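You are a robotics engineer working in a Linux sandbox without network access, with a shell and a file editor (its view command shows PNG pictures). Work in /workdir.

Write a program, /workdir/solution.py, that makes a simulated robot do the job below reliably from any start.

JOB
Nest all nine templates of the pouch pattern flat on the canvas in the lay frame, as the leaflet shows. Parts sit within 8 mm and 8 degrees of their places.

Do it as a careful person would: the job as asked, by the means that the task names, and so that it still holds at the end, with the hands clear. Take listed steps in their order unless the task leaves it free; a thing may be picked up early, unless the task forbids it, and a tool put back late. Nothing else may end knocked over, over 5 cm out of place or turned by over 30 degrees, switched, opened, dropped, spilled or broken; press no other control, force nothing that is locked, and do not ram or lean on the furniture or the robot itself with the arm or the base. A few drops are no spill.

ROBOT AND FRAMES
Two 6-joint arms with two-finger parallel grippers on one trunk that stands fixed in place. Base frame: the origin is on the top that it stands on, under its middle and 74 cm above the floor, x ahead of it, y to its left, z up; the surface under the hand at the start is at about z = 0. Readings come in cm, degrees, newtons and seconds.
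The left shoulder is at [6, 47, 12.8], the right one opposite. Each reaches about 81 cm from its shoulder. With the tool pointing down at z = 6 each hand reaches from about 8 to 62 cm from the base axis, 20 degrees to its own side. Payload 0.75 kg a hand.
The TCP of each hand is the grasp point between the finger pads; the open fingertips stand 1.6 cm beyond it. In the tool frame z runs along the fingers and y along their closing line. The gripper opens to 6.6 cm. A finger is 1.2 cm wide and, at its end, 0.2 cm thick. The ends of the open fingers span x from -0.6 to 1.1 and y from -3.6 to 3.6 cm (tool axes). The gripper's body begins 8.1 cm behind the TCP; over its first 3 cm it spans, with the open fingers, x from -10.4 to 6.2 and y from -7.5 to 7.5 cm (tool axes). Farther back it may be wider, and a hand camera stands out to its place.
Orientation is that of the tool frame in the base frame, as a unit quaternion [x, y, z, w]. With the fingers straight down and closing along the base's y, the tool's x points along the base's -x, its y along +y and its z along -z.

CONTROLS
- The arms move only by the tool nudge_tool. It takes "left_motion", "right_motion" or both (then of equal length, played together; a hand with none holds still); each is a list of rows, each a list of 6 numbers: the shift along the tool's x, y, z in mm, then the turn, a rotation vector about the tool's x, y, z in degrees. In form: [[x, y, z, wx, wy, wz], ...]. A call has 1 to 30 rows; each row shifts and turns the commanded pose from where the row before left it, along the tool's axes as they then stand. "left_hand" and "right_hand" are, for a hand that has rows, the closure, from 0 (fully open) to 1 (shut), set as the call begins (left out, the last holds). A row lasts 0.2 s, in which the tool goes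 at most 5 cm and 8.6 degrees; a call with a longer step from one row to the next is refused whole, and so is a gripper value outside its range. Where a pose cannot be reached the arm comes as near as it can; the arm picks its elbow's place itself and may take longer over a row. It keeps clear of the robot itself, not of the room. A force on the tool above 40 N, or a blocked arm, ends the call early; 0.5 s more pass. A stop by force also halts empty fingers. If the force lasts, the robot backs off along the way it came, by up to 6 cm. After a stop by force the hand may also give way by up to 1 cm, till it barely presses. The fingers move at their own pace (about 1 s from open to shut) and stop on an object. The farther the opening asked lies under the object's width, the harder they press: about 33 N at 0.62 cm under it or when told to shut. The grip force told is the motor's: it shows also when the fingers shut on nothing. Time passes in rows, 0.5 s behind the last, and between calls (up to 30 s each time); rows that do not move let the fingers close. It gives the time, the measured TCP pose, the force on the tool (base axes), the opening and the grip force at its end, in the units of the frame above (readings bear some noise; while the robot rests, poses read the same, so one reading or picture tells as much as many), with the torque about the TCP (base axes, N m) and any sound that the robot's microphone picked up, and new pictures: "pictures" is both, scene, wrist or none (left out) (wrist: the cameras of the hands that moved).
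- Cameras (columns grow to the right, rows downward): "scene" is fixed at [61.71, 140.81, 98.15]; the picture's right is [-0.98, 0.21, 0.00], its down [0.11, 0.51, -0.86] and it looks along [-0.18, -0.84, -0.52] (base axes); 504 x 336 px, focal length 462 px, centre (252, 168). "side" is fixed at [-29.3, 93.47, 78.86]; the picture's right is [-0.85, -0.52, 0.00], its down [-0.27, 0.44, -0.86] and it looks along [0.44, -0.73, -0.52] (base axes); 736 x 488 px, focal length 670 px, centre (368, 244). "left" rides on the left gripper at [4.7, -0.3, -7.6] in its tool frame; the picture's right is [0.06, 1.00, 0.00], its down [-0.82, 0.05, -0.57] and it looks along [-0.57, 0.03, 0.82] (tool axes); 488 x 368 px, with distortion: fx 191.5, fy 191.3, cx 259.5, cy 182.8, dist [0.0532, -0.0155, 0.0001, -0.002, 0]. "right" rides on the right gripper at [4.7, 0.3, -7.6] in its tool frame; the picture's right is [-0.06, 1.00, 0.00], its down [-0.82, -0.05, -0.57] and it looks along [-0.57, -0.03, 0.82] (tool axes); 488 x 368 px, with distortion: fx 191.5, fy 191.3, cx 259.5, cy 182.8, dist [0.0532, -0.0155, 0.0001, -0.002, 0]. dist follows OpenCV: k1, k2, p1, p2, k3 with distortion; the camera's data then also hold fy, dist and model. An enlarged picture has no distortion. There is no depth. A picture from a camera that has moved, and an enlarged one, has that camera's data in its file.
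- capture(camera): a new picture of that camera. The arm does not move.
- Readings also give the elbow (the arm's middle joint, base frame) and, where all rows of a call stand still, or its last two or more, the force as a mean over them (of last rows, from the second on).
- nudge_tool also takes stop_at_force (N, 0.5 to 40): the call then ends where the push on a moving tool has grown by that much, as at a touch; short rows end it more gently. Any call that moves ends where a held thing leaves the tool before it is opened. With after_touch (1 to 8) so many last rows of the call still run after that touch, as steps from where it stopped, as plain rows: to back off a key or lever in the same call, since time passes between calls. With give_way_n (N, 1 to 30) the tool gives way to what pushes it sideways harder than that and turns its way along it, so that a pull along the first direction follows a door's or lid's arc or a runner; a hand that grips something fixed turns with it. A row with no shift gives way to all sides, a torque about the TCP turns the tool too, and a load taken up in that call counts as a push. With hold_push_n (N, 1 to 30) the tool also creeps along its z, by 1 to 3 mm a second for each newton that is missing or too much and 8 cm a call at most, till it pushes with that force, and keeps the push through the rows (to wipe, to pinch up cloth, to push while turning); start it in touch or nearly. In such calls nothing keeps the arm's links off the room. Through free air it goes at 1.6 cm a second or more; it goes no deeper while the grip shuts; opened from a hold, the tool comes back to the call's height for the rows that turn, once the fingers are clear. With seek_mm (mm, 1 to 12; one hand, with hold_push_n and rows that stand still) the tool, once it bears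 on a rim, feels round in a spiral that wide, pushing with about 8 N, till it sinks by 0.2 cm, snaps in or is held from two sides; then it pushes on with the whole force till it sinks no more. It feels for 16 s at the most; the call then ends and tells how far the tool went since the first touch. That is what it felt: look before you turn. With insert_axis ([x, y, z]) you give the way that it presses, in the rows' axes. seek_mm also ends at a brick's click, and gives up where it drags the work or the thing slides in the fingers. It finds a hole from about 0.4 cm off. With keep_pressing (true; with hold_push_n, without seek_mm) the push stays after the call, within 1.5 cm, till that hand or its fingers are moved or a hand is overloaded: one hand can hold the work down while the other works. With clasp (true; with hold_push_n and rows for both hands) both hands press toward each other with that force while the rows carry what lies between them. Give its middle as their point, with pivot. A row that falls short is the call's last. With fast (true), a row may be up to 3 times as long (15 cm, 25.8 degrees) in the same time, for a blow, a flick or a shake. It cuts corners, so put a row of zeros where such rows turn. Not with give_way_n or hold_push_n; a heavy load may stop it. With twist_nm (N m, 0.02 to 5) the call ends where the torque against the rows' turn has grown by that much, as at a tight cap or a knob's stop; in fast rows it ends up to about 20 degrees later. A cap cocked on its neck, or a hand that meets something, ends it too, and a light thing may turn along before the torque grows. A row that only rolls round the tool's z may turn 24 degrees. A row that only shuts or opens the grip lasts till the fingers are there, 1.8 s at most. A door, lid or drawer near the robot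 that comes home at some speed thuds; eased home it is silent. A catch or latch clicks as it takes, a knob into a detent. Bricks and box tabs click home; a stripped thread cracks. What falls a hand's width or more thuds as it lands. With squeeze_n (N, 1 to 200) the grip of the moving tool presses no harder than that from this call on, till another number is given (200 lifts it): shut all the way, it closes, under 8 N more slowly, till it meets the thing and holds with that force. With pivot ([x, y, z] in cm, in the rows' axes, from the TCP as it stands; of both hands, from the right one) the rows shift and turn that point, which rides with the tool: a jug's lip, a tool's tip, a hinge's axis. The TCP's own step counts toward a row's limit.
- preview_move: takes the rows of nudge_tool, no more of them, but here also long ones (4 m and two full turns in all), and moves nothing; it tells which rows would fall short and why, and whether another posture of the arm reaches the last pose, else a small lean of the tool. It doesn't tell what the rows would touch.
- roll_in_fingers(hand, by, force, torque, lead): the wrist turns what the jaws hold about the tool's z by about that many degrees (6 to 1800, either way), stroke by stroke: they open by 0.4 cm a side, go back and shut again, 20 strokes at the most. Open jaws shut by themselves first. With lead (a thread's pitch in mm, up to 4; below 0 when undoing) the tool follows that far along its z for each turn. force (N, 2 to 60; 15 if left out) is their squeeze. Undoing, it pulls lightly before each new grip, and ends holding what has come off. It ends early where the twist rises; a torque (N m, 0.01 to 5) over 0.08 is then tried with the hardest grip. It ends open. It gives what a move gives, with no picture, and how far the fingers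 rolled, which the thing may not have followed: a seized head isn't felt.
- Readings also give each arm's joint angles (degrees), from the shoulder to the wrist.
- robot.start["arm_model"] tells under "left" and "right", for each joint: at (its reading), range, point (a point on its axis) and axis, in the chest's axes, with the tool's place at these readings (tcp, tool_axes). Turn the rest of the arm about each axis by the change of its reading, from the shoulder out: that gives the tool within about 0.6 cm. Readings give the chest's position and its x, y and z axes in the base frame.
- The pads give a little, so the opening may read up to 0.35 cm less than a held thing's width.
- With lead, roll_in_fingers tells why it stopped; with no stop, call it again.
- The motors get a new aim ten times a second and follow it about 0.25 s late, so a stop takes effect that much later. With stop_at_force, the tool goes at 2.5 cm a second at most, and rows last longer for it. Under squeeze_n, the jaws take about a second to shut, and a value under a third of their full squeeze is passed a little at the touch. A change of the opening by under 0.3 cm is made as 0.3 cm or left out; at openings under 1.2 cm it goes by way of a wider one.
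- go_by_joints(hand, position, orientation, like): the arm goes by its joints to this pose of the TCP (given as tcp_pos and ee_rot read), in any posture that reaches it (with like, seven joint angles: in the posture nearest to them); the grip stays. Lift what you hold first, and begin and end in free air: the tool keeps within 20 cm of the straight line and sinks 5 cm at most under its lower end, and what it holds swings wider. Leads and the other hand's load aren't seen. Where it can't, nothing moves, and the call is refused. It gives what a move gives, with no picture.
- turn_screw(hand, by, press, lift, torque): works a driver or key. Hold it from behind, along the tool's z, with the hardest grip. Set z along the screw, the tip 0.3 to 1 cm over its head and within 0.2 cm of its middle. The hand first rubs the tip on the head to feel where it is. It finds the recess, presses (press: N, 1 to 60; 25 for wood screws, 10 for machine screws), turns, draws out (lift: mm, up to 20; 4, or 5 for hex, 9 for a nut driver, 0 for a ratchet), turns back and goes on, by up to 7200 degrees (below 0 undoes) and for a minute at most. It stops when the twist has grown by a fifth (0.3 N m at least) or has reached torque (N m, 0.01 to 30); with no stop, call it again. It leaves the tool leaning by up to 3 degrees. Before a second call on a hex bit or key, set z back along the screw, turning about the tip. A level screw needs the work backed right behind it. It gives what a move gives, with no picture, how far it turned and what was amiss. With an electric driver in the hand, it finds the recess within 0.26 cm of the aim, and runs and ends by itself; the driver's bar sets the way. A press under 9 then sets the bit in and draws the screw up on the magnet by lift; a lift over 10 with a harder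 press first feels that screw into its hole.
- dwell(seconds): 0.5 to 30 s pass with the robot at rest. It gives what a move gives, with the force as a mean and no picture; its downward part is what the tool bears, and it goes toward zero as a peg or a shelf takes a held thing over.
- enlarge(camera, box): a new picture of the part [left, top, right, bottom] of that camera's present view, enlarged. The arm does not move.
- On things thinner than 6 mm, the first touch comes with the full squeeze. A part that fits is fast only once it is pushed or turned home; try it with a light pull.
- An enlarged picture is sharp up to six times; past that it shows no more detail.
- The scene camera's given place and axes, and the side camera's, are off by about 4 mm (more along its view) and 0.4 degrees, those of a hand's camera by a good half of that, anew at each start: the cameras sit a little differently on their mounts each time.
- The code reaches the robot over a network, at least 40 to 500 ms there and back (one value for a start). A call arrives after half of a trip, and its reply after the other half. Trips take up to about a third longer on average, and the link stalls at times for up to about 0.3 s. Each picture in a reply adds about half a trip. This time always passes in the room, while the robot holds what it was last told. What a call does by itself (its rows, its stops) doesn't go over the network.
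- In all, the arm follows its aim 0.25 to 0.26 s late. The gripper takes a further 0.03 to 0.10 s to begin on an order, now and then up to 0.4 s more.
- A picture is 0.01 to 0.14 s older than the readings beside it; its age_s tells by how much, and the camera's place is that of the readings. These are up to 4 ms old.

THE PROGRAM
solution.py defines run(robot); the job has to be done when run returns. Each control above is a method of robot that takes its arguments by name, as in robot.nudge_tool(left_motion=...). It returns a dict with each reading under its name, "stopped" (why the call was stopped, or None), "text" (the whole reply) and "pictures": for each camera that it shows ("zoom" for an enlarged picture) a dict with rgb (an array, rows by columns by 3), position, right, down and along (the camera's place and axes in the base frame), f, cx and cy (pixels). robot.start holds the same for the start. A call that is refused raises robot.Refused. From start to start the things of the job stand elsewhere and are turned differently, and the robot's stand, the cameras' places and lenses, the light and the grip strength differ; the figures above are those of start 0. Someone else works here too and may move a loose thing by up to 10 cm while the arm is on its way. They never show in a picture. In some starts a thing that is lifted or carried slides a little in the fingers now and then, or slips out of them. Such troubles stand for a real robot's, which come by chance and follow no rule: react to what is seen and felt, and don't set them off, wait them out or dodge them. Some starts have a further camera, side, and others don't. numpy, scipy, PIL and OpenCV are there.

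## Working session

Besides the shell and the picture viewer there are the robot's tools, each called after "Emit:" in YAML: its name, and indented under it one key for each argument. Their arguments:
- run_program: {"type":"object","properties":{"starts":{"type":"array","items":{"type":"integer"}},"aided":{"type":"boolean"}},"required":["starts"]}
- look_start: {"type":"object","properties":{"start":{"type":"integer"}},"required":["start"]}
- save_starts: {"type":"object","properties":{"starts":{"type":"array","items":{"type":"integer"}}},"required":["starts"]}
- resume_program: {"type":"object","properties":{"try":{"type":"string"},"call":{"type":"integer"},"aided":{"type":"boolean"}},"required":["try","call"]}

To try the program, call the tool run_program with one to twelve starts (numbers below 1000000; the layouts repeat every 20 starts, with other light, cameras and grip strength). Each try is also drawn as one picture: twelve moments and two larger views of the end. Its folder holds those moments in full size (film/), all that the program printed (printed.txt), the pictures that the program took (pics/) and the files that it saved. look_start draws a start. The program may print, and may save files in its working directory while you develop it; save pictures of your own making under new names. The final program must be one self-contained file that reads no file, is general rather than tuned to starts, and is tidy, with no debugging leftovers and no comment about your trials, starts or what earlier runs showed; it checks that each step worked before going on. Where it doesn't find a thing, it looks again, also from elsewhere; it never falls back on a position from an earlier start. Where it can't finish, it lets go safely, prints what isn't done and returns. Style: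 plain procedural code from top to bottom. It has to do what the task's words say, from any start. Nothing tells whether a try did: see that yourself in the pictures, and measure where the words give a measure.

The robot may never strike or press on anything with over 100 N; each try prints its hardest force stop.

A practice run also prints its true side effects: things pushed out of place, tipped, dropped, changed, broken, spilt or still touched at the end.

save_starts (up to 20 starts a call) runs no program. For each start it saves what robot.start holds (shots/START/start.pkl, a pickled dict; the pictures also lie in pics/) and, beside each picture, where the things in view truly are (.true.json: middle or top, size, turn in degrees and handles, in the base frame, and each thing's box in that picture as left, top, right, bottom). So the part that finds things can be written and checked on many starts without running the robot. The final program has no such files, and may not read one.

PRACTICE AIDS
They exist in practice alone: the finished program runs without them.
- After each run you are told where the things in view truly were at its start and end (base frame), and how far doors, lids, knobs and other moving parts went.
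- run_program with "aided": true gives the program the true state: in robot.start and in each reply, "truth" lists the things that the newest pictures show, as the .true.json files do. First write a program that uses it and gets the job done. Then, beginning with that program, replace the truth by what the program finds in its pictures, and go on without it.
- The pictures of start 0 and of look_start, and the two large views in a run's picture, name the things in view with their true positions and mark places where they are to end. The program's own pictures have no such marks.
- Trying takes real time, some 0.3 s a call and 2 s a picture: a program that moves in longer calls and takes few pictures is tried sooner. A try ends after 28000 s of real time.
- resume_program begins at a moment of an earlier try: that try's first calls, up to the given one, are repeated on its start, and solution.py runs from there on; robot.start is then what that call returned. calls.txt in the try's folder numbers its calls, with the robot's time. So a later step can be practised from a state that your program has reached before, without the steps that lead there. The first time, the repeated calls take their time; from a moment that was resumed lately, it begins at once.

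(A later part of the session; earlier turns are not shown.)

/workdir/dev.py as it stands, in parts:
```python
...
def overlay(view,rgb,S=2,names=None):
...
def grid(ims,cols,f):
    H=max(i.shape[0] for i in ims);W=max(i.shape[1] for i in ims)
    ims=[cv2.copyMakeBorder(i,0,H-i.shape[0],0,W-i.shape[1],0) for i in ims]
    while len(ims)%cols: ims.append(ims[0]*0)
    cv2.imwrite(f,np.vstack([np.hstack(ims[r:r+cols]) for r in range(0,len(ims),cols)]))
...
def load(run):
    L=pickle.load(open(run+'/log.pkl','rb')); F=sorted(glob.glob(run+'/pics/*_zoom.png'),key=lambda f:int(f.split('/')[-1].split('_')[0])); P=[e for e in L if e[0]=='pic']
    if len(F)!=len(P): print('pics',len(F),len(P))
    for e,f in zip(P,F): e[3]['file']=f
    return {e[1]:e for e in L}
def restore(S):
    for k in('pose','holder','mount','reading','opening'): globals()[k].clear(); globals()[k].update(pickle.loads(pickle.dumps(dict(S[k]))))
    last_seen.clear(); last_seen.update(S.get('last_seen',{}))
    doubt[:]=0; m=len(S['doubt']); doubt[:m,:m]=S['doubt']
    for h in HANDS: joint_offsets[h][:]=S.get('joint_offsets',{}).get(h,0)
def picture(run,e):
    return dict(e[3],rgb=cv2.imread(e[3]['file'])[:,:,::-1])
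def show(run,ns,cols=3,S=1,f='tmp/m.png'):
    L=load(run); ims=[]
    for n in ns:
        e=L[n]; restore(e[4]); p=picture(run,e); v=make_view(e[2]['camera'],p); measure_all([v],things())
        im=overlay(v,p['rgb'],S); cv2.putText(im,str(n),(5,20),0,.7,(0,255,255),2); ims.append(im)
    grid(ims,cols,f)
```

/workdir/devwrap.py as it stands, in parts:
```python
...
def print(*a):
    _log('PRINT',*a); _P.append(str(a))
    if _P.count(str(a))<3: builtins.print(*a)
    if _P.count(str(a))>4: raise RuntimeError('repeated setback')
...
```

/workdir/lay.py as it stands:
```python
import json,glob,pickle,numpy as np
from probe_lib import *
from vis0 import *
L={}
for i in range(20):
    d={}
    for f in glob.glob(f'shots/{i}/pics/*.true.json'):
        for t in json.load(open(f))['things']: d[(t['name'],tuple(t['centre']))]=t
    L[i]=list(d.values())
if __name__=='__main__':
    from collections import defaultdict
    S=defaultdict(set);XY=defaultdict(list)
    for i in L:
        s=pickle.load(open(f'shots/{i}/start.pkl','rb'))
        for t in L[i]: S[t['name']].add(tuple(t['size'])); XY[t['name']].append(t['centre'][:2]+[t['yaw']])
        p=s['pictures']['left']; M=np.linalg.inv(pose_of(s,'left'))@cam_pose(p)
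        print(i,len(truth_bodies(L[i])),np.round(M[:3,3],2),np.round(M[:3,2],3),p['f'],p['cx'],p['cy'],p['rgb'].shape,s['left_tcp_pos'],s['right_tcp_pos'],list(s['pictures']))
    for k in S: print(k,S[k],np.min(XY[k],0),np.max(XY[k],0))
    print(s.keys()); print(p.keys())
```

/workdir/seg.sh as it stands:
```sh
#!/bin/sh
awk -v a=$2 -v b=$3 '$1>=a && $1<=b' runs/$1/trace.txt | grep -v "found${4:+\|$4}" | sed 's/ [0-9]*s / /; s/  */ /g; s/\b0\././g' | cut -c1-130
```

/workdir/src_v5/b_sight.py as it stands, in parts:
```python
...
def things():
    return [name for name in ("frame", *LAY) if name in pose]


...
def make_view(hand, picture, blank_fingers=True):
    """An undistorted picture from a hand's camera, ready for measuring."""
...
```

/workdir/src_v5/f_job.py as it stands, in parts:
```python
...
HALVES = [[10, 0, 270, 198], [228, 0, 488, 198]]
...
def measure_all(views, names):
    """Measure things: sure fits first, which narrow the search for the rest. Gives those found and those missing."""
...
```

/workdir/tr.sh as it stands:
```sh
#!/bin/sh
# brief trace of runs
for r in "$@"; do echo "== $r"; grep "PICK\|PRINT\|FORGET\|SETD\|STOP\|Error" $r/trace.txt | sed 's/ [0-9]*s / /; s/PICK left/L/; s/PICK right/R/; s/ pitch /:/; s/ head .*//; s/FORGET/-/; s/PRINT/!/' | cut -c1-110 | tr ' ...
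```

Emit:
run_program:
  starts: [11,12,13,14,15,18,19]
  aided: true

```text
start 11: the program ran to its end; ended at 1483 s after 644 calls; force stops 7, the hardest at 64 N; side effects: none; picture: runs/017_start11/film.png
truly, at the start (base frame, cm): lay frame middle [28.0, 3.9, 1.0], turned -14.0 degrees; gusset template middle [34.2, 48.5, 2.1], turned 2.0 degrees; tab template middle [39.6, -35.5, 2.1], turned -57.0 degrees; side template middle [29.2, -34.0, 2.1], turned -97.0 degrees; face panel template middle [44.2, 37.8, 2.1], turned 92.0 degrees; body panel template middle [38.2, -24.5, 2.1], turned -97.0 degrees; side template middle [17.0, -28.0, 2.1], turned 177.0 degrees; flap template middle [33.3, 37.5, 2.1], turned 92.0 degrees; sole panel template middle [27.3, -22.8, 2.1], turned -97.0 degrees; pocket template middle [23.5, 37.2, 2.1], turned 2.0 degrees; pouch fittings board middle [28.2, -26.7, 0.6], turned -97.0 degrees; pouch parts board middle [34.4, 41.0, 0.6], turned -88.0 degrees
truly, at the end (base frame, cm): lay frame middle [28.0, 3.8, 1.0], turned -14.0 degrees; gusset template middle [29.1, -5.0, 2.6], turned 166.0 degrees; tab template middle [14.1, -1.3, 2.6], turned 165.0 degrees; side template middle [39.9, -0.7, 2.6], turned 166.0 degrees; face panel template middle [33.4, 0.8, 2.6], turned 166.0 degrees; body panel template middle [22.6, 3.4, 2.6], turned 166.0 degrees; side template middle [15.2, 5.0, 2.6], turned -14.0 degrees; flap template middle [38.7, 8.1, 2.6], turned 166.0 degrees; sole panel template middle [27.4, 10.8, 2.6], turned 166.0 degrees; pocket template middle [18.2, 12.9, 2.6], turned 166.0 degrees; pouch parts board middle [34.4, 41.0, 0.6], turned -88.0 degrees; pouch fittings board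 middle [28.2, -26.7, 0.6], turned -97.0 degrees
forced drop of body
the right hand was stopped: stopped in row 21 (right hand): the held thing left the tool; the commanded pose is now the measured one
the body did not go down
the left hand was stopped: out of reach
the left hand was stopped: stopped in row 3 (left hand): the force on the tool passed its limit at 57 N (the readings are from after the stop); the commanded pose is now the measured one
the left hand was stopped: stopped in row 3 (left hand): the force on the tool passed its limit at 64 N (the readings are from after the stop); the commanded pose is now the measured one
the left hand was stopped: stopped in row 3 (left hand): the force on the tool passed its limit at 44 N (the readings are from after the stop); the commanded pose is now the measured one
the left hand was stopped: stopped in row 3 (left hand): the force on the tool passed its limit at 58 N (the readings are from after the stop); the commanded pose is now the measured one
the left hand was stopped: stopped in row 4 (left hand): the force on the tool passed its limit at 50 N (the readings are from after the stop); the commanded pose is now the measured one
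the left hand was stopped: stopped in row 4 (left hand): the force on the tool passed its limit at 46 N (the readings are from after the stop); the commanded pose is now the measured one
the left hand was stopped: stopped in row 4 (left hand): the force on the tool passed its limit at 47 N (the readings are from after the stop); the commanded pose is now the measured one
the body has moved
the right hand was stopped: stopped in row 10 (right hand): the held thing left the tool; the commanded pose is now the measured one
forced drop of sole
the fingers did not get to the knob of the sole
All nine templates lie in their places.

start 12: the program ran to its end; ended at 488 s after 199 calls; force stops 0; side effects: none; picture: runs/017_start12/film.png
truly, at the start (base frame, cm): lay frame middle [29.2, 6.9, 1.0], turned 111.0 degrees; gusset template middle [33.6, 50.2, 2.1], turned -9.0 degrees; tab template middle [21.0, -36.2, 2.1], turned -179.0 degrees; side template middle [33.5, -35.9, 2.1], turned -86.0 degrees; face panel template middle [41.4, 37.8, 2.1], turned 81.0 degrees; body panel template middle [40.4, -24.8, 2.1], turned -86.0 degrees; side template middle [18.9, -25.2, 2.1], turned 4.0 degrees; flap template middle [30.7, 39.6, 2.1], turned 81.0 degrees; sole panel template middle [29.3, -25.3, 2.1], turned -86.0 degrees; pocket template middle [20.6, 43.9, 2.1], turned -90.0 degrees; pouch fittings board middle [31.0, -29.0, 0.6], turned -86.0 degrees; pouch leaflet middle [61.1, 3.6, 13.3], turned -88.0 degrees; pouch parts board middle [32.4, 42.8, 0.6], turned -99.0 degrees
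truly, at the end (base frame, cm): lay frame middle [29.2, 6.9, 1.0], turned 111.0 degrees; gusset template middle [35.8, 12.7, 2.6], turned 111.0 degrees; tab template middle [23.4, -23.6, 2.0], turned -66.0 degrees; side template middle [33.5, -35.9, 2.1], turned -86.0 degrees; face panel template middle [41.4, 37.8, 2.1], turned 81.0 degrees; body panel template middle [40.4, -24.8, 2.1], turned -86.0 degrees; side template middle [18.9, -25.2, 2.1], turned 4.0 degrees; flap template middle [30.7, 39.6, 2.1], turned 81.0 degrees; sole panel template middle [29.3, -25.3, 2.1], turned -86.0 degrees; pocket template middle [20.6, 43.9, 2.1], turned -90.0 degrees; pouch parts board middle [32.4, 42.8, 0.6], turned -99.0 degrees; pouch fittings board middle [31.0, -29.0, 0.6], turned -86.0 degrees
forced drop of gusset
forced drop of tab
Not done: tab, side 1, face, side 2, body, pocket, sole, flap

start 13: the program ran to its end; ended at 605 s after 244 calls; force stops 0; side effects: none; picture: runs/017_start13/film.png
truly, at the start (base frame, cm): lay frame middle [35.5, 1.9, 1.0], turned 38.0 degrees; gusset template middle [34.4, 44.4, 2.1], turned -1.0 degrees; tab template middle [31.6, -39.2, 2.1], turned -7.0 degrees; side template middle [44.9, -41.9, 2.1], turned -97.0 degrees; face panel template middle [43.8, 33.2, 2.1], turned 89.0 degrees; body panel template middle [53.9, -32.4, 2.1], turned -97.0 degrees; side template middle [32.8, -28.4, 2.1], turned -7.0 degrees; flap template middle [32.9, 33.5, 2.1], turned 89.0 degrees; sole panel template middle [43.0, -30.6, 2.1], turned -97.0 degrees; pocket template middle [23.1, 33.7, 2.1], turned -1.0 degrees; pouch fittings board middle [43.9, -34.6, 0.6], turned -97.0 degrees; pouch leaflet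 middle [67.7, 5.1, 13.3], turned -90.0 degrees; pouch parts board middle [34.2, 37.0, 0.6], turned -91.0 degrees
truly, at the end (base frame, cm): lay frame middle [35.5, 1.9, 1.0], turned 38.0 degrees; gusset template middle [42.9, -2.7, 2.6], turned 38.0 degrees; tab template middle [24.5, -28.7, 1.3], turned 130.0 degrees; side template middle [44.9, -41.9, 2.1], turned -97.0 degrees; face panel template middle [43.8, 33.2, 2.1], turned 89.0 degrees; body panel template middle [53.9, -32.4, 2.1], turned -97.0 degrees; side template middle [32.1, -38.9, 2.1], turned -10.0 degrees; flap template middle [32.9, 33.5, 2.1], turned 89.0 degrees; sole panel template middle [43.0, -30.7, 2.1], turned -97.0 degrees; pocket template middle [23.1, 33.7, 2.1], turned -1.0 degrees; pouch fittings board middle [43.9, -34.6, 0.6], turned -97.0 degrees; pouch parts board middle [34.2, 37.0, 0.6], turned -91.0 degrees
forced drop of gusset
forced drop of tab
the tab is not where it was
the tab is not where it was
e "solution.py", line 1481, in print
    if _P.count(str(a))>4: raise RuntimeError('repeated setback')
                           ^^^^^^^^^^^^^^^^^^^^^^^^^^^^^^^^^^^^^^
RuntimeError: repeated setback

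start 14: the program ran to its end; ended at 694 s after 275 calls; force stops 0; side effects: none; picture: runs/017_start14/film.png
truly, at the start (base frame, cm): lay frame middle [32.3, -2.2, 1.0], turned -174.0 degrees; gusset template middle [32.7, 38.5, 2.1], turned 15.0 degrees; tab template middle [26.2, -40.2, 2.1], turned 2.0 degrees; side template middle [39.8, -40.6, 2.1], turned -88.0 degrees; face panel template middle [44.9, 30.3, 2.1], turned 105.0 degrees; body panel template middle [47.1, -29.7, 2.1], turned -88.0 degrees; side template middle [25.6, -29.3, 2.1], turned 2.0 degrees; flap template middle [34.3, 27.5, 2.1], turned 105.0 degrees; sole panel template middle [36.0, -29.8, 2.1], turned -88.0 degrees; pocket template middle [24.8, 25.0, 2.1], turned 15.0 degrees; pouch fittings board middle [37.5, -33.5, 0.6], turned -88.0 degrees; pouch leaflet middle [65.3, -4.2, 13.3], turned -90.0 degrees; pouch parts board middle [34.6, 31.2, 0.6], turned -75.0 degrees
truly, at the end (base frame, cm): lay frame middle [32.3, -2.2, 1.0], turned -174.0 degrees; gusset template middle [36.2, -10.0, 2.6], turned 6.0 degrees; tab template middle [19.3, -28.4, 1.4], turned 81.0 degrees; side template middle [39.8, -40.6, 2.1], turned -88.0 degrees; face panel template middle [44.9, 30.3, 2.1], turned 105.0 degrees; body panel template middle [47.1, -29.7, 2.1], turned -88.0 degrees; side template middle [25.6, -29.3, 2.1], turned 2.0 degrees; flap template middle [34.4, 27.5, 2.1], turned 105.0 degrees; sole panel template middle [36.0, -29.8, 2.1], turned -88.0 degrees; pocket template middle [24.8, 25.0, 2.1], turned 15.0 degrees; pouch fittings board middle [37.5, -33.5, 0.6], turned -88.0 degrees; pouch parts board middle [34.6, 31.2, 0.6],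 turned -75.0 degrees
forced drop of gusset
forced drop of tab
the tab is not where it was
the tab is not where it was
Not done: tab, side 1, face, side 2, body, pocket, sole, flap

start 15: the program ran to its end; ended at 1330 s after 700 calls; force stops 0; side effects: none; picture: runs/017_start15/film.png
truly, at the start (base frame, cm): lay frame middle [35.3, -3.6, 1.0], turned -105.0 degrees; gusset template middle [41.7, 41.4, 2.1], turned 14.0 degrees; tab template middle [26.1, -42.0, 2.1], turned 0.0 degrees; side template middle [39.7, -42.9, 2.1], turned -90.0 degrees; face panel template middle [53.8, 33.0, 2.1], turned 104.0 degrees; body panel template middle [47.4, -32.3, 2.1], turned -90.0 degrees; side template middle [25.9, -31.1, 2.1], turned 0.0 degrees; flap template middle [43.2, 30.4, 2.1], turned 104.0 degrees; sole panel template middle [36.3, -32.0, 2.1], turned -90.0 degrees; pocket template middle [33.6, 28.1, 2.1], turned 14.0 degrees; pouch fittings board middle [37.7, -35.8, 0.6], turned -90.0 degrees; pouch leaflet middle [66.0, -5.6, 13.3], turned -88.0 degrees; pouch parts board middle [43.5, 34.1, 0.6], turned -76.0 degrees
truly, at the end (base frame, cm): lay frame middle [35.3, -3.6, 1.0], turned -105.0 degrees; gusset template middle [44.2, -2.8, 2.6], turned 75.0 degrees; tab template middle [40.3, -17.5, 2.6], turned -105.0 degrees; side template middle [40.3, 8.0, 2.6], turned -105.0 degrees; face panel template middle [38.4, 1.5, 2.6], turned -105.0 degrees; body panel template middle [35.6, -9.0, 2.6], turned -105.0 degrees; side template middle [33.6, -16.3, 2.6], turned 75.0 degrees; flap template middle [30.8, 7.3, 2.9], turned -105.0 degrees; sole panel template middle [28.4, -4.0, 2.6], turned 75.0 degrees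; pocket template middle [26.0, -13.1, 2.6], turned -105.0 degrees; pouch fittings board middle [37.7, -35.8, 0.6], turned -90.0 degrees; pouch parts board middle [43.5, 34.1, 0.6], turned -76.0 degrees
forced drop of gusset
the gusset has moved
forced drop of side 1
the side 1 has moved
forced drop of sole
All nine templates lie in their places.

start 18: the program ran to its end; ended at 1208 s after 549 calls; force stops 0; side effects: none; picture: runs/017_start18/film.png
truly, at the start (base frame, cm): lay frame middle [33.8, 3.6, 1.0], turned -147.0 degrees; gusset template middle [35.0, 44.5, 2.1], turned -5.0 degrees; tab template middle [28.0, -39.3, 2.1], turned -60.0 degrees; side template middle [40.3, -38.4, 2.1], turned -81.0 degrees; face panel template middle [43.7, 32.7, 2.1], turned 85.0 degrees; body panel template middle [46.3, -26.7, 2.1], turned -81.0 degrees; side template middle [24.9, -28.8, 2.1], turned 9.0 degrees; flap template middle [32.9, 33.7, 2.1], turned 85.0 degrees; sole panel template middle [35.3, -28.1, 2.1], turned -81.0 degrees; pocket template middle [23.1, 31.4, 2.1], turned -33.0 degrees; pouch fittings board middle [37.2, -31.7, 0.6], turned -81.0 degrees; pouch leaflet middle [67.8, 3.5, 13.3], turned -90.0 degrees; pouch parts board middle [34.4, 37.1, 0.6], turned -95.0 degrees
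truly, at the end (base frame, cm): lay frame middle [33.8, 3.6, 1.0], turned -147.0 degrees; gusset template middle [40.9, -1.7, 2.6], turned 33.0 degrees; tab template middle [28.2, -9.9, 2.6], turned -147.0 degrees; side template middle [45.2, 9.2, 2.6], turned -147.0 degrees; face panel template middle [39.6, 5.3, 2.6], turned -147.0 degrees; body panel template middle [30.4, -0.6, 2.6], turned -147.0 degrees; side template middle [24.1, -4.8, 2.6], turned 33.0 degrees; flap template middle [38.1, 14.3, 2.6], turned -147.0 degrees; sole panel template middle [28.3, 8.0, 2.6], turned -147.0 degrees; pocket template middle [20.4, 2.8, 2.6], turned -147.0 degrees; pouch parts board middle [34.4, 37.1, 0.6], turned -95.0 degrees; pouch fittings board middle [37.3, -31.6, 0.6], turned -81.0 degrees
forced drop of gusset
forced drop of face
forced drop of pocket
the gusset is not where it was
the tab has moved
All nine templates lie in their places.

start 19: the program ran to its end; ended at 854 s after 420 calls; force stops 0; side effects: none; picture: runs/017_start19/film.png
truly, at the start (base frame, cm): lay frame middle [26.2, 8.5, 1.0], turned 10.0 degrees; gusset template middle [34.5, 48.3, 2.1], turned -4.0 degrees; tab template middle [19.7, -33.4, 2.1], turned -106.0 degrees; side template middle [29.7, -36.4, 2.1], turned -99.0 degrees; face panel template middle [43.5, 36.7, 2.1], turned 86.0 degrees; body panel template middle [39.0, -27.2, 2.1], turned -99.0 degrees; side template middle [18.0, -22.4, 2.1], turned -9.0 degrees; flap template middle [32.6, 37.4, 2.1], turned 86.0 degrees; sole panel template middle [28.1, -25.0, 2.1], turned -99.0 degrees; pocket template middle [22.8, 38.0, 2.1], turned -4.0 degrees; pouch fittings board middle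 [28.9, -29.0, 0.6], turned -99.0 degrees; pouch leaflet middle [60.8, 4.7, 13.3], turned -92.0 degrees; pouch parts board middle [34.0, 40.8, 0.6], turned -94.0 degrees
truly, at the end (base frame, cm): lay frame middle [26.2, 8.5, 1.0], turned 10.0 degrees; gusset template middle [30.6, 0.9, 2.6], turned -170.0 degrees; tab template middle [15.8, -1.7, 2.6], turned -170.0 degrees; side template middle [39.1, 9.1, 2.6], turned -170.0 degrees; face panel template middle [32.3, 7.9, 2.6], turned -170.0 degrees; body panel template middle [21.4, 5.9, 2.6], turned -170.0 degrees; side template middle [14.1, 4.6, 2.6], turned 10.0 degrees; flap template middle [34.4, 16.8, 2.6], turned -170.0 degrees; sole panel template middle [22.9, 14.6, 2.6], turned 10.0 degrees; pocket template middle [13.6, 13.0, 2.6], turned -170.0 degrees; pouch parts board middle [34.0, 40.8, 0.6], turned -94.0 degrees; pouch fittings board middle [28.9, -29.0, 0.6], turned -99.0 degrees
forced drop of side 1
forced drop of body
forced drop of pocket
the fingers missed the knob of the side 1
All nine templates lie in their places.
```

```bash
cd /workdir; ./tr.sh runs/017_start{11,15} | sed 's/stopped in row/row/g; s/: the force on the tool passed its limit//g; s/(the readings[^;]*//g; s/! the [a-z]* hand was stopped[^;]*;//g'; ./seg.sh 017_start15 640 700 'settle'; grep END runs/017_start15/trace.txt | tail -2
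```

```text
== runs/017_start11
16 L gusset:-8;50 R tab:0;85 R side 1:16;114 L face:-15;151 R side 2:8;189 R body:-8;200 ! DROP body [28.2  -5.68  7.55];202 - body;202 ! forced drop of body;204 R body:0;217 STOP row 21 (right hand): the held thing left the tool; the commanded pose is now the measured ;217 - body;218  the commanded ;221 L body:0;232 ! FRAME SHIFT 3.9;241 - face;291 - face;297 - gusset;339 ! the body did not go down;339 SETDOWN body;342 - side 1;343 STOP None .1; right_joint angles: [57.5, 21.1, 0.0, 62.5, 5.4, 87.2, -30.8]; right_elbow: [14.79, -33.21, ;345 345 SETDOWN body;352 STOP row 3 (left hand) at 57 N ;354 354 SETDOWN body;361 STOP row 3 (left hand) at 64 N ;363 363 SETDOWN body;367 STOP row 3 (left hand) at 44 N ;369 369 SETDOWN body;375 STOP row 3 (left hand) at 58 N ;377 377 SETDOWN body;383 STOP row 4 (left hand) at 50 N ;385 385 SETDOWN body;390 STOP row 4 (left hand) at 46 N ;392 392 SETDOWN body;397 STOP row 4 (left hand) at 47 N ;399 399 SETDOWN body;408 - body;414 R body:0;417 - side 2;417 - body;417 - tab;417 - frame;417 ! the body has moved;421 R body:0;433 SETDOWN body;440 - body;449 R body:0;460 STOP row 10 (right hand): the held thing left the tool; the commanded pose is now the measured ;460 - body;461  the commanded ;463 R body:0;496 L pocket:-8;531 R sole:16;542 ! DROP sole [27.31 -5.27  7.27];544 - sole;544 ! forced drop of sole;546 L sole:-15;573 ! the fingers did not get to the knob of the sole;573 L sole:16;606 L flap:0;644 ! All nine templates lie in their places.;
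== runs/017_start15
10 L gusset:-23;19 ! DROP gusset [41.7  31.35  7.35];21 - gusset;21 ! forced drop of gusset;23 L gusset:-23;25 ! the gusset has moved;25 L gusset:16;67 R gusset:-15;94 R tab:0;125 L face:-8;154 L face:-8;185 R side 1:0;196 ! DROP side 1 [ 37.42 -33.37   7.22];198 - side 1;198 ! forced drop of side 1;201 - sole;203 R side 1:0;207 ! the side 1 has moved;207 R side 1:0;217 SETDOWN side 1;223 - side 1;226 R side 1:-8;256 L side 1:0;264 ! FRAME SHIFT 2.3;290 R tab:0;329 L face:-8;349 L side 1:0;384 R gusset:-15;423 L face:-8;445 R side 2:0;481 R body:0;506 L pocket:-23;544 R sole:0;555 ! DROP sole [ 30.32 -12.39   7.46];557 - sole;557 ! forced drop of sole;559 - body;559 - side 2;559 - pocket;563 R sole:0;572 SETDOWN sole;579 - sole;582 R sole:0;614 L flap:0;700 ! All nine templates lie in their places.;
641 look l d [-.02 -. .04 -.15 .06 -.12] fl83 fl100 fl86 fl100 si190 fa97 fl100 fl81 fr11 fr61 gu100 si190 fl81 fr14 fr100
641 bring z0.12 off .27 [ .14 .11 .26 -.03 -.21 -.02] gap .12 h .36 .40
647 look l d [-.02 -. .04 -.02 .07 .05] fl81 fl100 fl81 fl100 si192 fa94 fl100 fl81 fr19 gu100 si192 fl81 fr12
647 bring z1.00 off .18 [-.11 -.11 -.06 -.59 .29 -.04] gap .11 h .88 .99
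653 look l d [-. . -. -.12 -.02 -.06] fl81 fl100 fl86 fl100 si194 fa94 fl100 fl81 fr8 fr100 gu100 fl81 fr6
653 bring z0.12 off .21 [ .11 .06 .21 .06 -.25 .11] gap .16 h .31 .36
657 look l d [-.02 .04 . -.18 .02 -.06] fl81 fl100 fl83 fl100 si195 fa97 fl100 fl79 fr22 gu100 fr92 fl79 fr22 fr92
657 bring z1.00 off .09 [-.05 .05 -.01 -.04 . -.13] gap .22 h .98 .99
663 look l d [ .02 -.02 .02 .13 -.01 .03] fl86 fl100 si192 fa93 fl100 fl86 fr18 fr100 gu100 si188 fl86 fr17
663 bring z0.12 off .15 [ .02 .08 .16 -.23 -.2 -.23] gap .22 h .24 .30
663 SLIDE flap
669 look l d [-.01 -.01 -.02 -.04 .01 .07] fl85 fl100 si194 fa94 fl100 fl85 fr13 fr100 gu100 fl85 fr13
669 bring z0.06 off .20 [ .07 .09 .21 -.03 -.26 -.17] gap .17 h .24 .29
675 look l d [ .01 -.01 -. .03 .02 -.07] fl88 fl100 si179 fa93 fl100 fl85 fr21w fr95 gu100 si181 fl85 fr18
675 bring z0.06 off .14 [ . .05 .18 -.08 -.12 -.07] gap .21 h .23 .25
681 look l d [ .01 -.01 -. -. .04 .04] fl88 fl100 si183 fa93 fl100 fl88 fr24w fr100 gu100 si183 fl88 fr23
681 bring z0.06 off .15 [-.04 .03 .18 -.3 -.11 -.2 ] gap .18 h .22 .26
687 look l d [ . . -.03 -.06 . -.03] fl88 fl100 si189 fa94 fl100 fl88 fr16w fr95 gu100 si192 fl88 fr16
687 bring z0.06 off .17 [ .05 .09 .18 -.1 -.22 -.04] gap .18 h .22 .27
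689 search [30.4 5.84 15. ]
691 look l d [ .38 -.74 -.21 -.25 -.2 .27] fr91 fl65w so100 fa100 gu92 si1100 bo100 po100 fr92 fl84 gu73
691 LAID flap [ .09 .01 -.06 .09 .03 -.55]
691 search [42.91 -1.63 16. ]
694 look r d [ .16 .53 -.16 .29 -.89 .17] fr97w bo99 gu95 fa98 si1100 si249 so90 ta36 po76 si293 so90 ta56 po73
694 search [ 39.39 -16.35 16. ]
696 look r d [-.59 -.45 .32 -.03 .66 -.09] fr87 bo100 gu100 si2100 ta100w fa100 fr88
696 search [ 32.69 -15.56 16. ]
698 look r d [ .04 -.07 .01 -.31 .3 -.11] fr88 bo100 si2100 gu100 so100 fa94 po100 ta100 fr84
700 PRINT All nine templates lie in their places.
700 END gusset [-.18 .26 .02 -.07 .03 -.12]
700 END tab [-.03 .22 -.04 -.22 -.14 .01]
700 END side 1 [-.02 .19 -.08 -.11 .2 .47]
700 END face [-.07 .15 -.11 -.29 -.24 .14]
700 END side 2 [ .08 -.2 -.17 -.12 2.17 .06]
700 END body [-.17 .21 -.12 -.17 -.18 .46]
700 END pocket [ .11 .17 -.01 .38 -.28 .18]
700 END sole [ .15 .07 -.03 .01 .05 .18]
700 END flap [ .13 -. -.05 .06 .02 -.53]
700 1330s END sole [ 0.15  0.07 -0.03  0.01  0.05  0.18]
700 1330s END flap [ 0.13 -0.   -0.05  0.06  0.02 -0.53]
```

```bash
cd /workdir && python - <<'E'
exec(open('dev.py').read())
run='runs/017_start15'; L=load(run)
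show(run,[662,663,687,691],2,2)
im=cv2.imread('tmp/m.png'); cv2.imwrite('tmp/m.png',cv2.resize(im,None,fx=.85,fy=.85,interpolation=cv2.INTER_AREA))
for n in (663,687,691,698):
    print(n,[(t['name'][:6],t['centre'],t['tilt'],t['foot_top_z']) for t in L[n][5] if 'templ' in t['name'] and (t['name'][:3] in('fla','sol') or t['centre'][2]>2.6)])
E
```

```text
663 [('flap t', [30.7, 7.3, 3.1], 2, [1.7, 4.6]), ('sole p', [28.4, -4.0, 2.5], 0, [1.2, 3.9])]
687 [('flap t', [30.8, 7.3, 3.1], 2, [1.7, 4.6]), ('sole p', [28.4, -4.0, 2.5], 0, [1.2, 3.9])]
691 [('flap t', [30.8, 7.3, 2.9], 7, [1.2, 4.6]), ('sole p', [28.4, -4.0, 2.6], 0, [1.2, 3.9])]
698 [('flap t', [30.8, 7.3, 2.9], 7, [1.2, 4.6]), ('sole p', [28.4, -4.0, 2.6], 0, [1.2, 3.9])]
```

View /workdir/tmp/m.png

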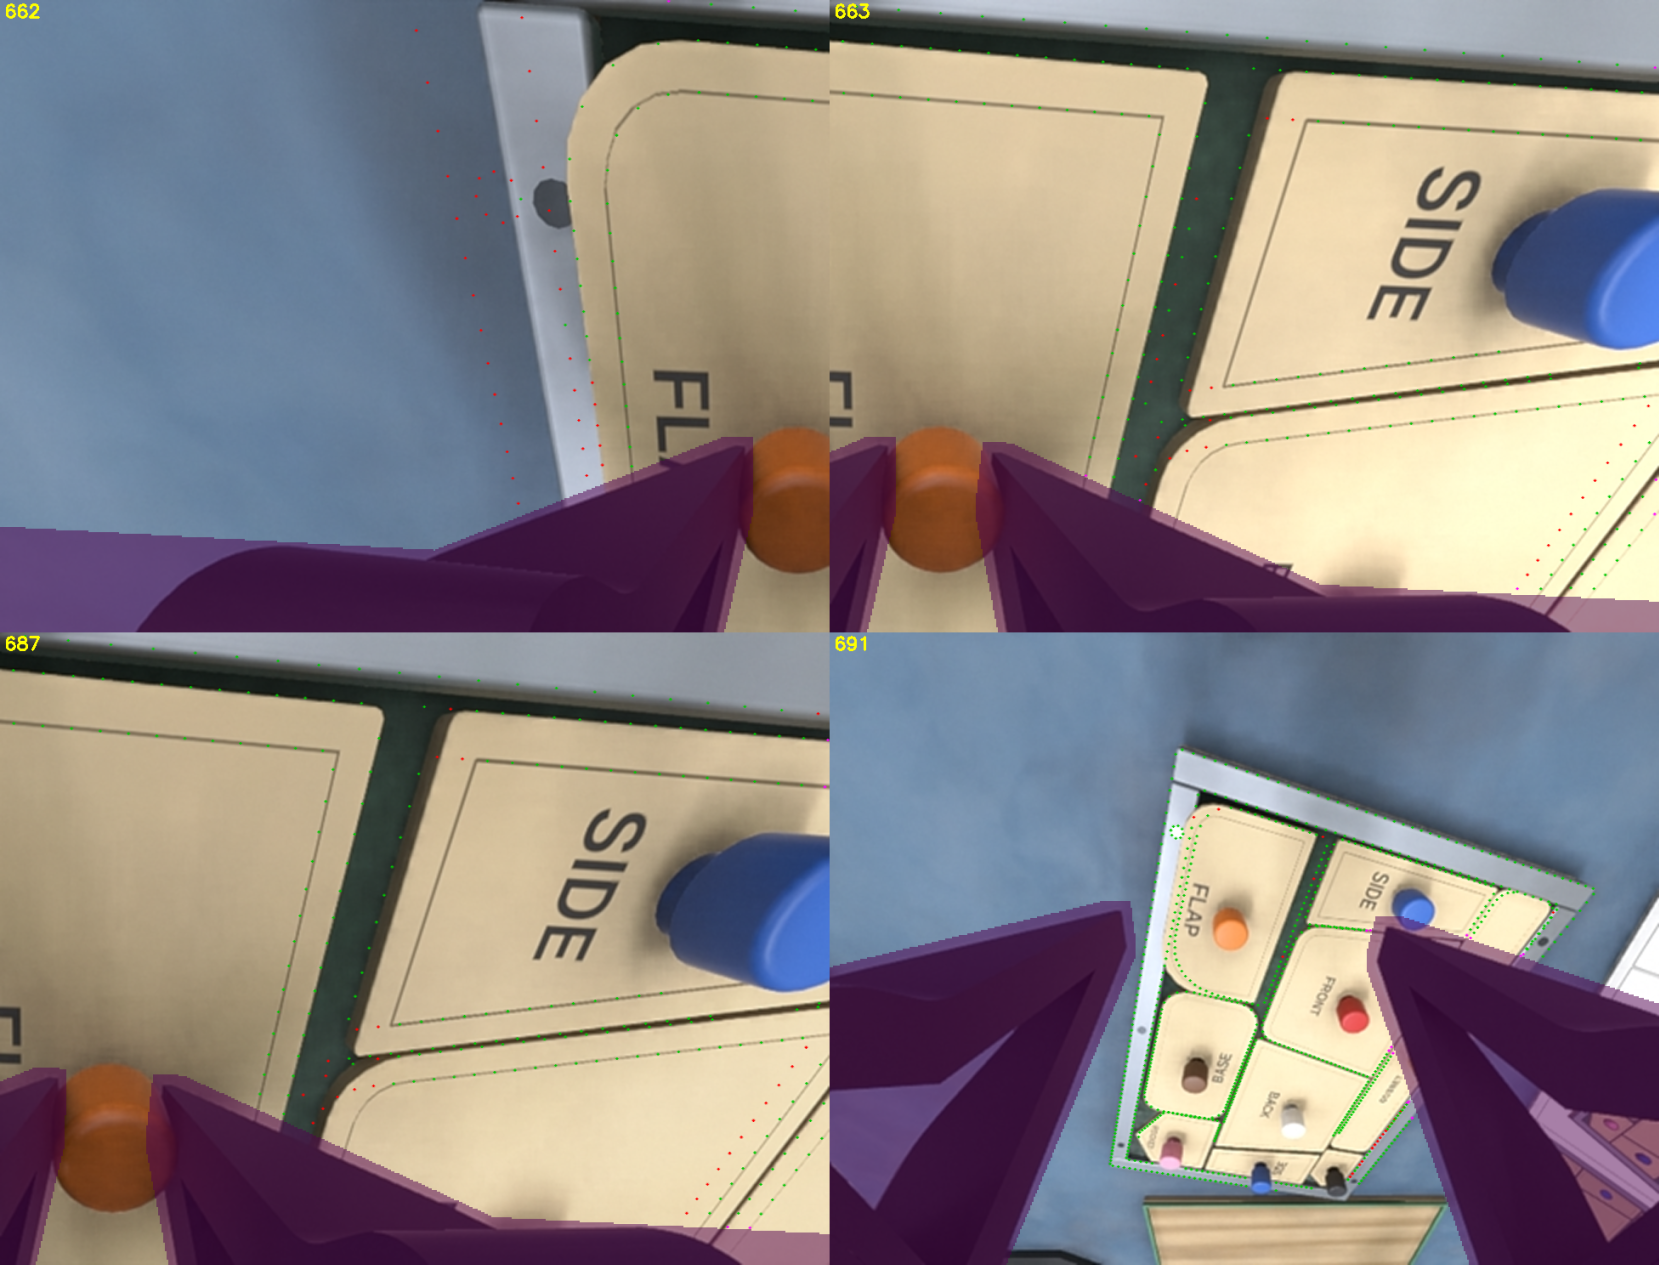

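```bash
cd /workdir && ./seg.sh 017_start15 606 640 'settle'; python - <<'E'
exec(open('dev.py').read())
run='runs/017_start15'; L=load(run)
ns=[n for n,e in L.items() if e[0]=='pic' and 622<n<641]; print(ns)
show(run,ns[:6],3,1)
E
```

```text
607 look r d [ .05 .01 . -.12 .01 -.01] so100 so97 fa99 so97 bo100 so100 po97 fr100 bo100
607 bring z0.12 off .08 [-.05 .01 -.07 -. -.01 .12] gap .23 h .05 .05
607 SLIDE sole
610 look r d [ .01 -.02 -. -.04 .06 .05] so100 so97 bo100 so97 fa100 so100 po97 fr100 bo100
610 bring z0.06 off .08 [-.08 .01 .01 -.03 .32 .03] gap .08 h .04 .10
612 search [28.31 -3.26 15. ]
614 look r d [ .66 .36 -.06 -.18 .45 -.09] fr100w bo100 si2100 po100 so100 gu100 fa97 si197 ta100
614 LAID sole [-.01 .06 -.03 .04 -.14 .2 ]
614 PICK left flap pitch 0 head 0
618 look l d [-.33 .16 .09 -.01 -.06 2.08] fl100w
621 look l d [ .06 .06 .03 .12 -.17 -.02] fl100w
623 look l d [. .02 .01 .14 .01 .01] fl100
624 held 1.64
624 LOWER flap 
629 look l d [ .12 -.66 .09 1.2 -.01 -2.1 ] fl73 fl73 fr85w fl73 si198w gu91 po81 fa100 bo71 so61 si277 fr94 fl73 gu86 po39 bo76 s
635 look l d [-.06 .04 .13 -.08 .06 .02] fl85 fl100 si195w fa94 fl100 fl85 fr21 gu100 fl85 fr14
635 bring z1.00 off .22 [-.13 .02 -.2 .3 .52 .03] gap .14 h .74 .86
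[623, 629, 634, 635, 640]
```

View /workdir/tmp/m.png

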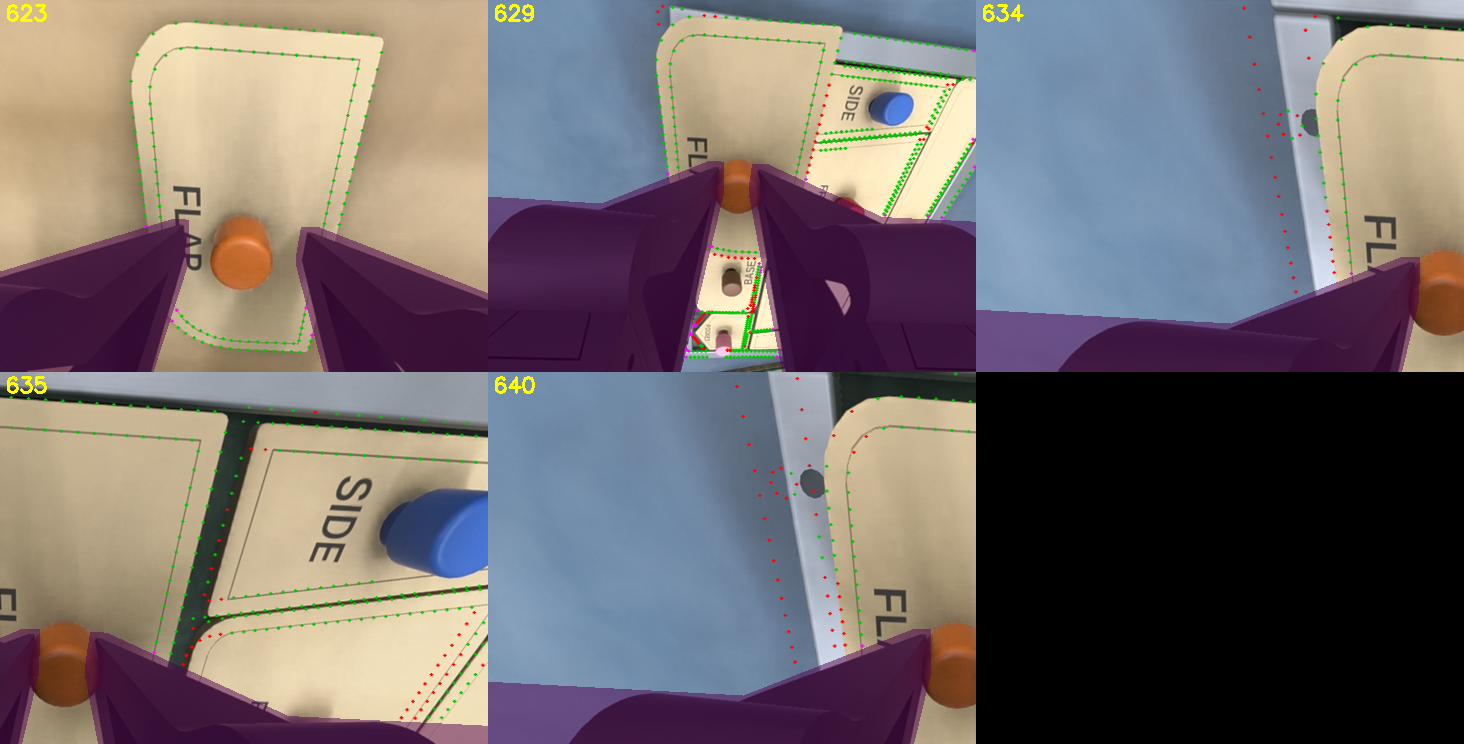

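```bash
cd /workdir && python - <<'E'
import glob,re
for r in sorted(glob.glob('runs/01[4-7]_*')):
    out=[]
    for l in open(r+'/trace.txt'):
        if ' look ' not in l: continue
        toks=l.split(']')[1].split(); low=[t for t in toks if re.fullmatch(r'(si[12]|[a-z]{2})(\d+)w?',t) and int(re.fullmatch(r'(si[12]|[a-z]{2})(\d+)w?',t)[2])<60]
        if len(low)>=2: out.append(l.split()[0]+':'+','.join(sorted(set(t[:2] for t in low))))
    print(r[5:],' '.join(out)[:200])
E
```

```text
014_start14 
014_start15 
014_start2 81:si
014_start3 17:gu 34:gu 229:fr 359:si
014_start4 77:ta
014_start8 221:si
015_start11 
015_start17 
015_start30 48:ta 326:fr
015_start32 66:fr 369:fr 373:fr
015_start33 74:fr
015_start36 
015_start38 
015_start39 281:po
015_start6 
015_start7 83:si
015_start9 180:si 327:fr 330:fr
016_start0 
016_start1 234:bo
016_start10 389:fr
016_start2 322:po 373:po 427:fr
016_start3 
016_start4 237:gu
016_start5 24:fl 68:fr 227:bo
016_start8 285:fr 390:fr
017_start11 204:gu 235:fa,fr,gu 241:bo,fa,fr,gu 247:bo 283:fr 288:fr,gu,si 291:fa,gu 297:bo,gu 303:bo 315:bo 321:bo 327:bo 333:bo 339:bo 342:si,so 387:fr 417:bo,fr,si,ta 546:gu
017_start12 30:fa
017_start13 26:fl 96:ta 117:ta 151:ta 161:ta 190:ta 244:ta
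017_start14 158:ta 167:ta
017_start15 201:so 267:fr 290:fa,fr,si 293:fa,gu,ta 295:gu 297:gu 299:fr,gu 302:fr,gu 306:gu 329:bo,fa,gu,si,so 333:fa,gu,si 345:fr 349:fr,gu,si 351:fa,gu 353:fr 358:fr,si 361:fr 365:gu 384:fa,gu 388:fa,gu 423:fa
017_start18 267:bo,fr,si 272:fr 276:fr 279:fr 284:fr 290:fr 296:fr 302:fr 306:fr 312:fr 315:fr 321:fr 325:fr 331:fr 336:fr 342:fr 349:fr,gu,ta 352:fa,si 373:fa,fr,gu 375:gu,ta 380:gu 384:ta
017_start19 230:gu 271:bo,fr,si 283:fa,fr,gu,ta 292:fl 306:bo,fa 335:bo,fr,po
```

```bash
cd /workdir && cat >> dev.py <<'E'
def shows(items,cols=3,f='tmp/m.png'):
    ims=[]
    for run,n in items:
        run='runs/'+run; L=load(run); e=L[n]; es=[L[n-1],e] if e[2]['box']==HALVES[1] else [e]
        restore(es[0][4]); ps=[picture(run,x) for x in es]; vs=[make_view(e[2]['camera'],p) for p in ps]; measure_all(vs,things())
        for v,p in zip(vs,ps):
            im=overlay(v,p['rgb'],1); cv2.putText(im,run[5:]+' '+str(n),(5,20),0,.7,(0,255,255),2); ims.append(im)
    grid(ims,cols,f)
E
python - <<'E'
exec(open('dev.py').read())
shows([('015_start30',326),('015_start32',373),('015_start9',330),('016_start10',389),('016_start2',427),('016_start8',390)],4)
E
```

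```text
(no output)
```

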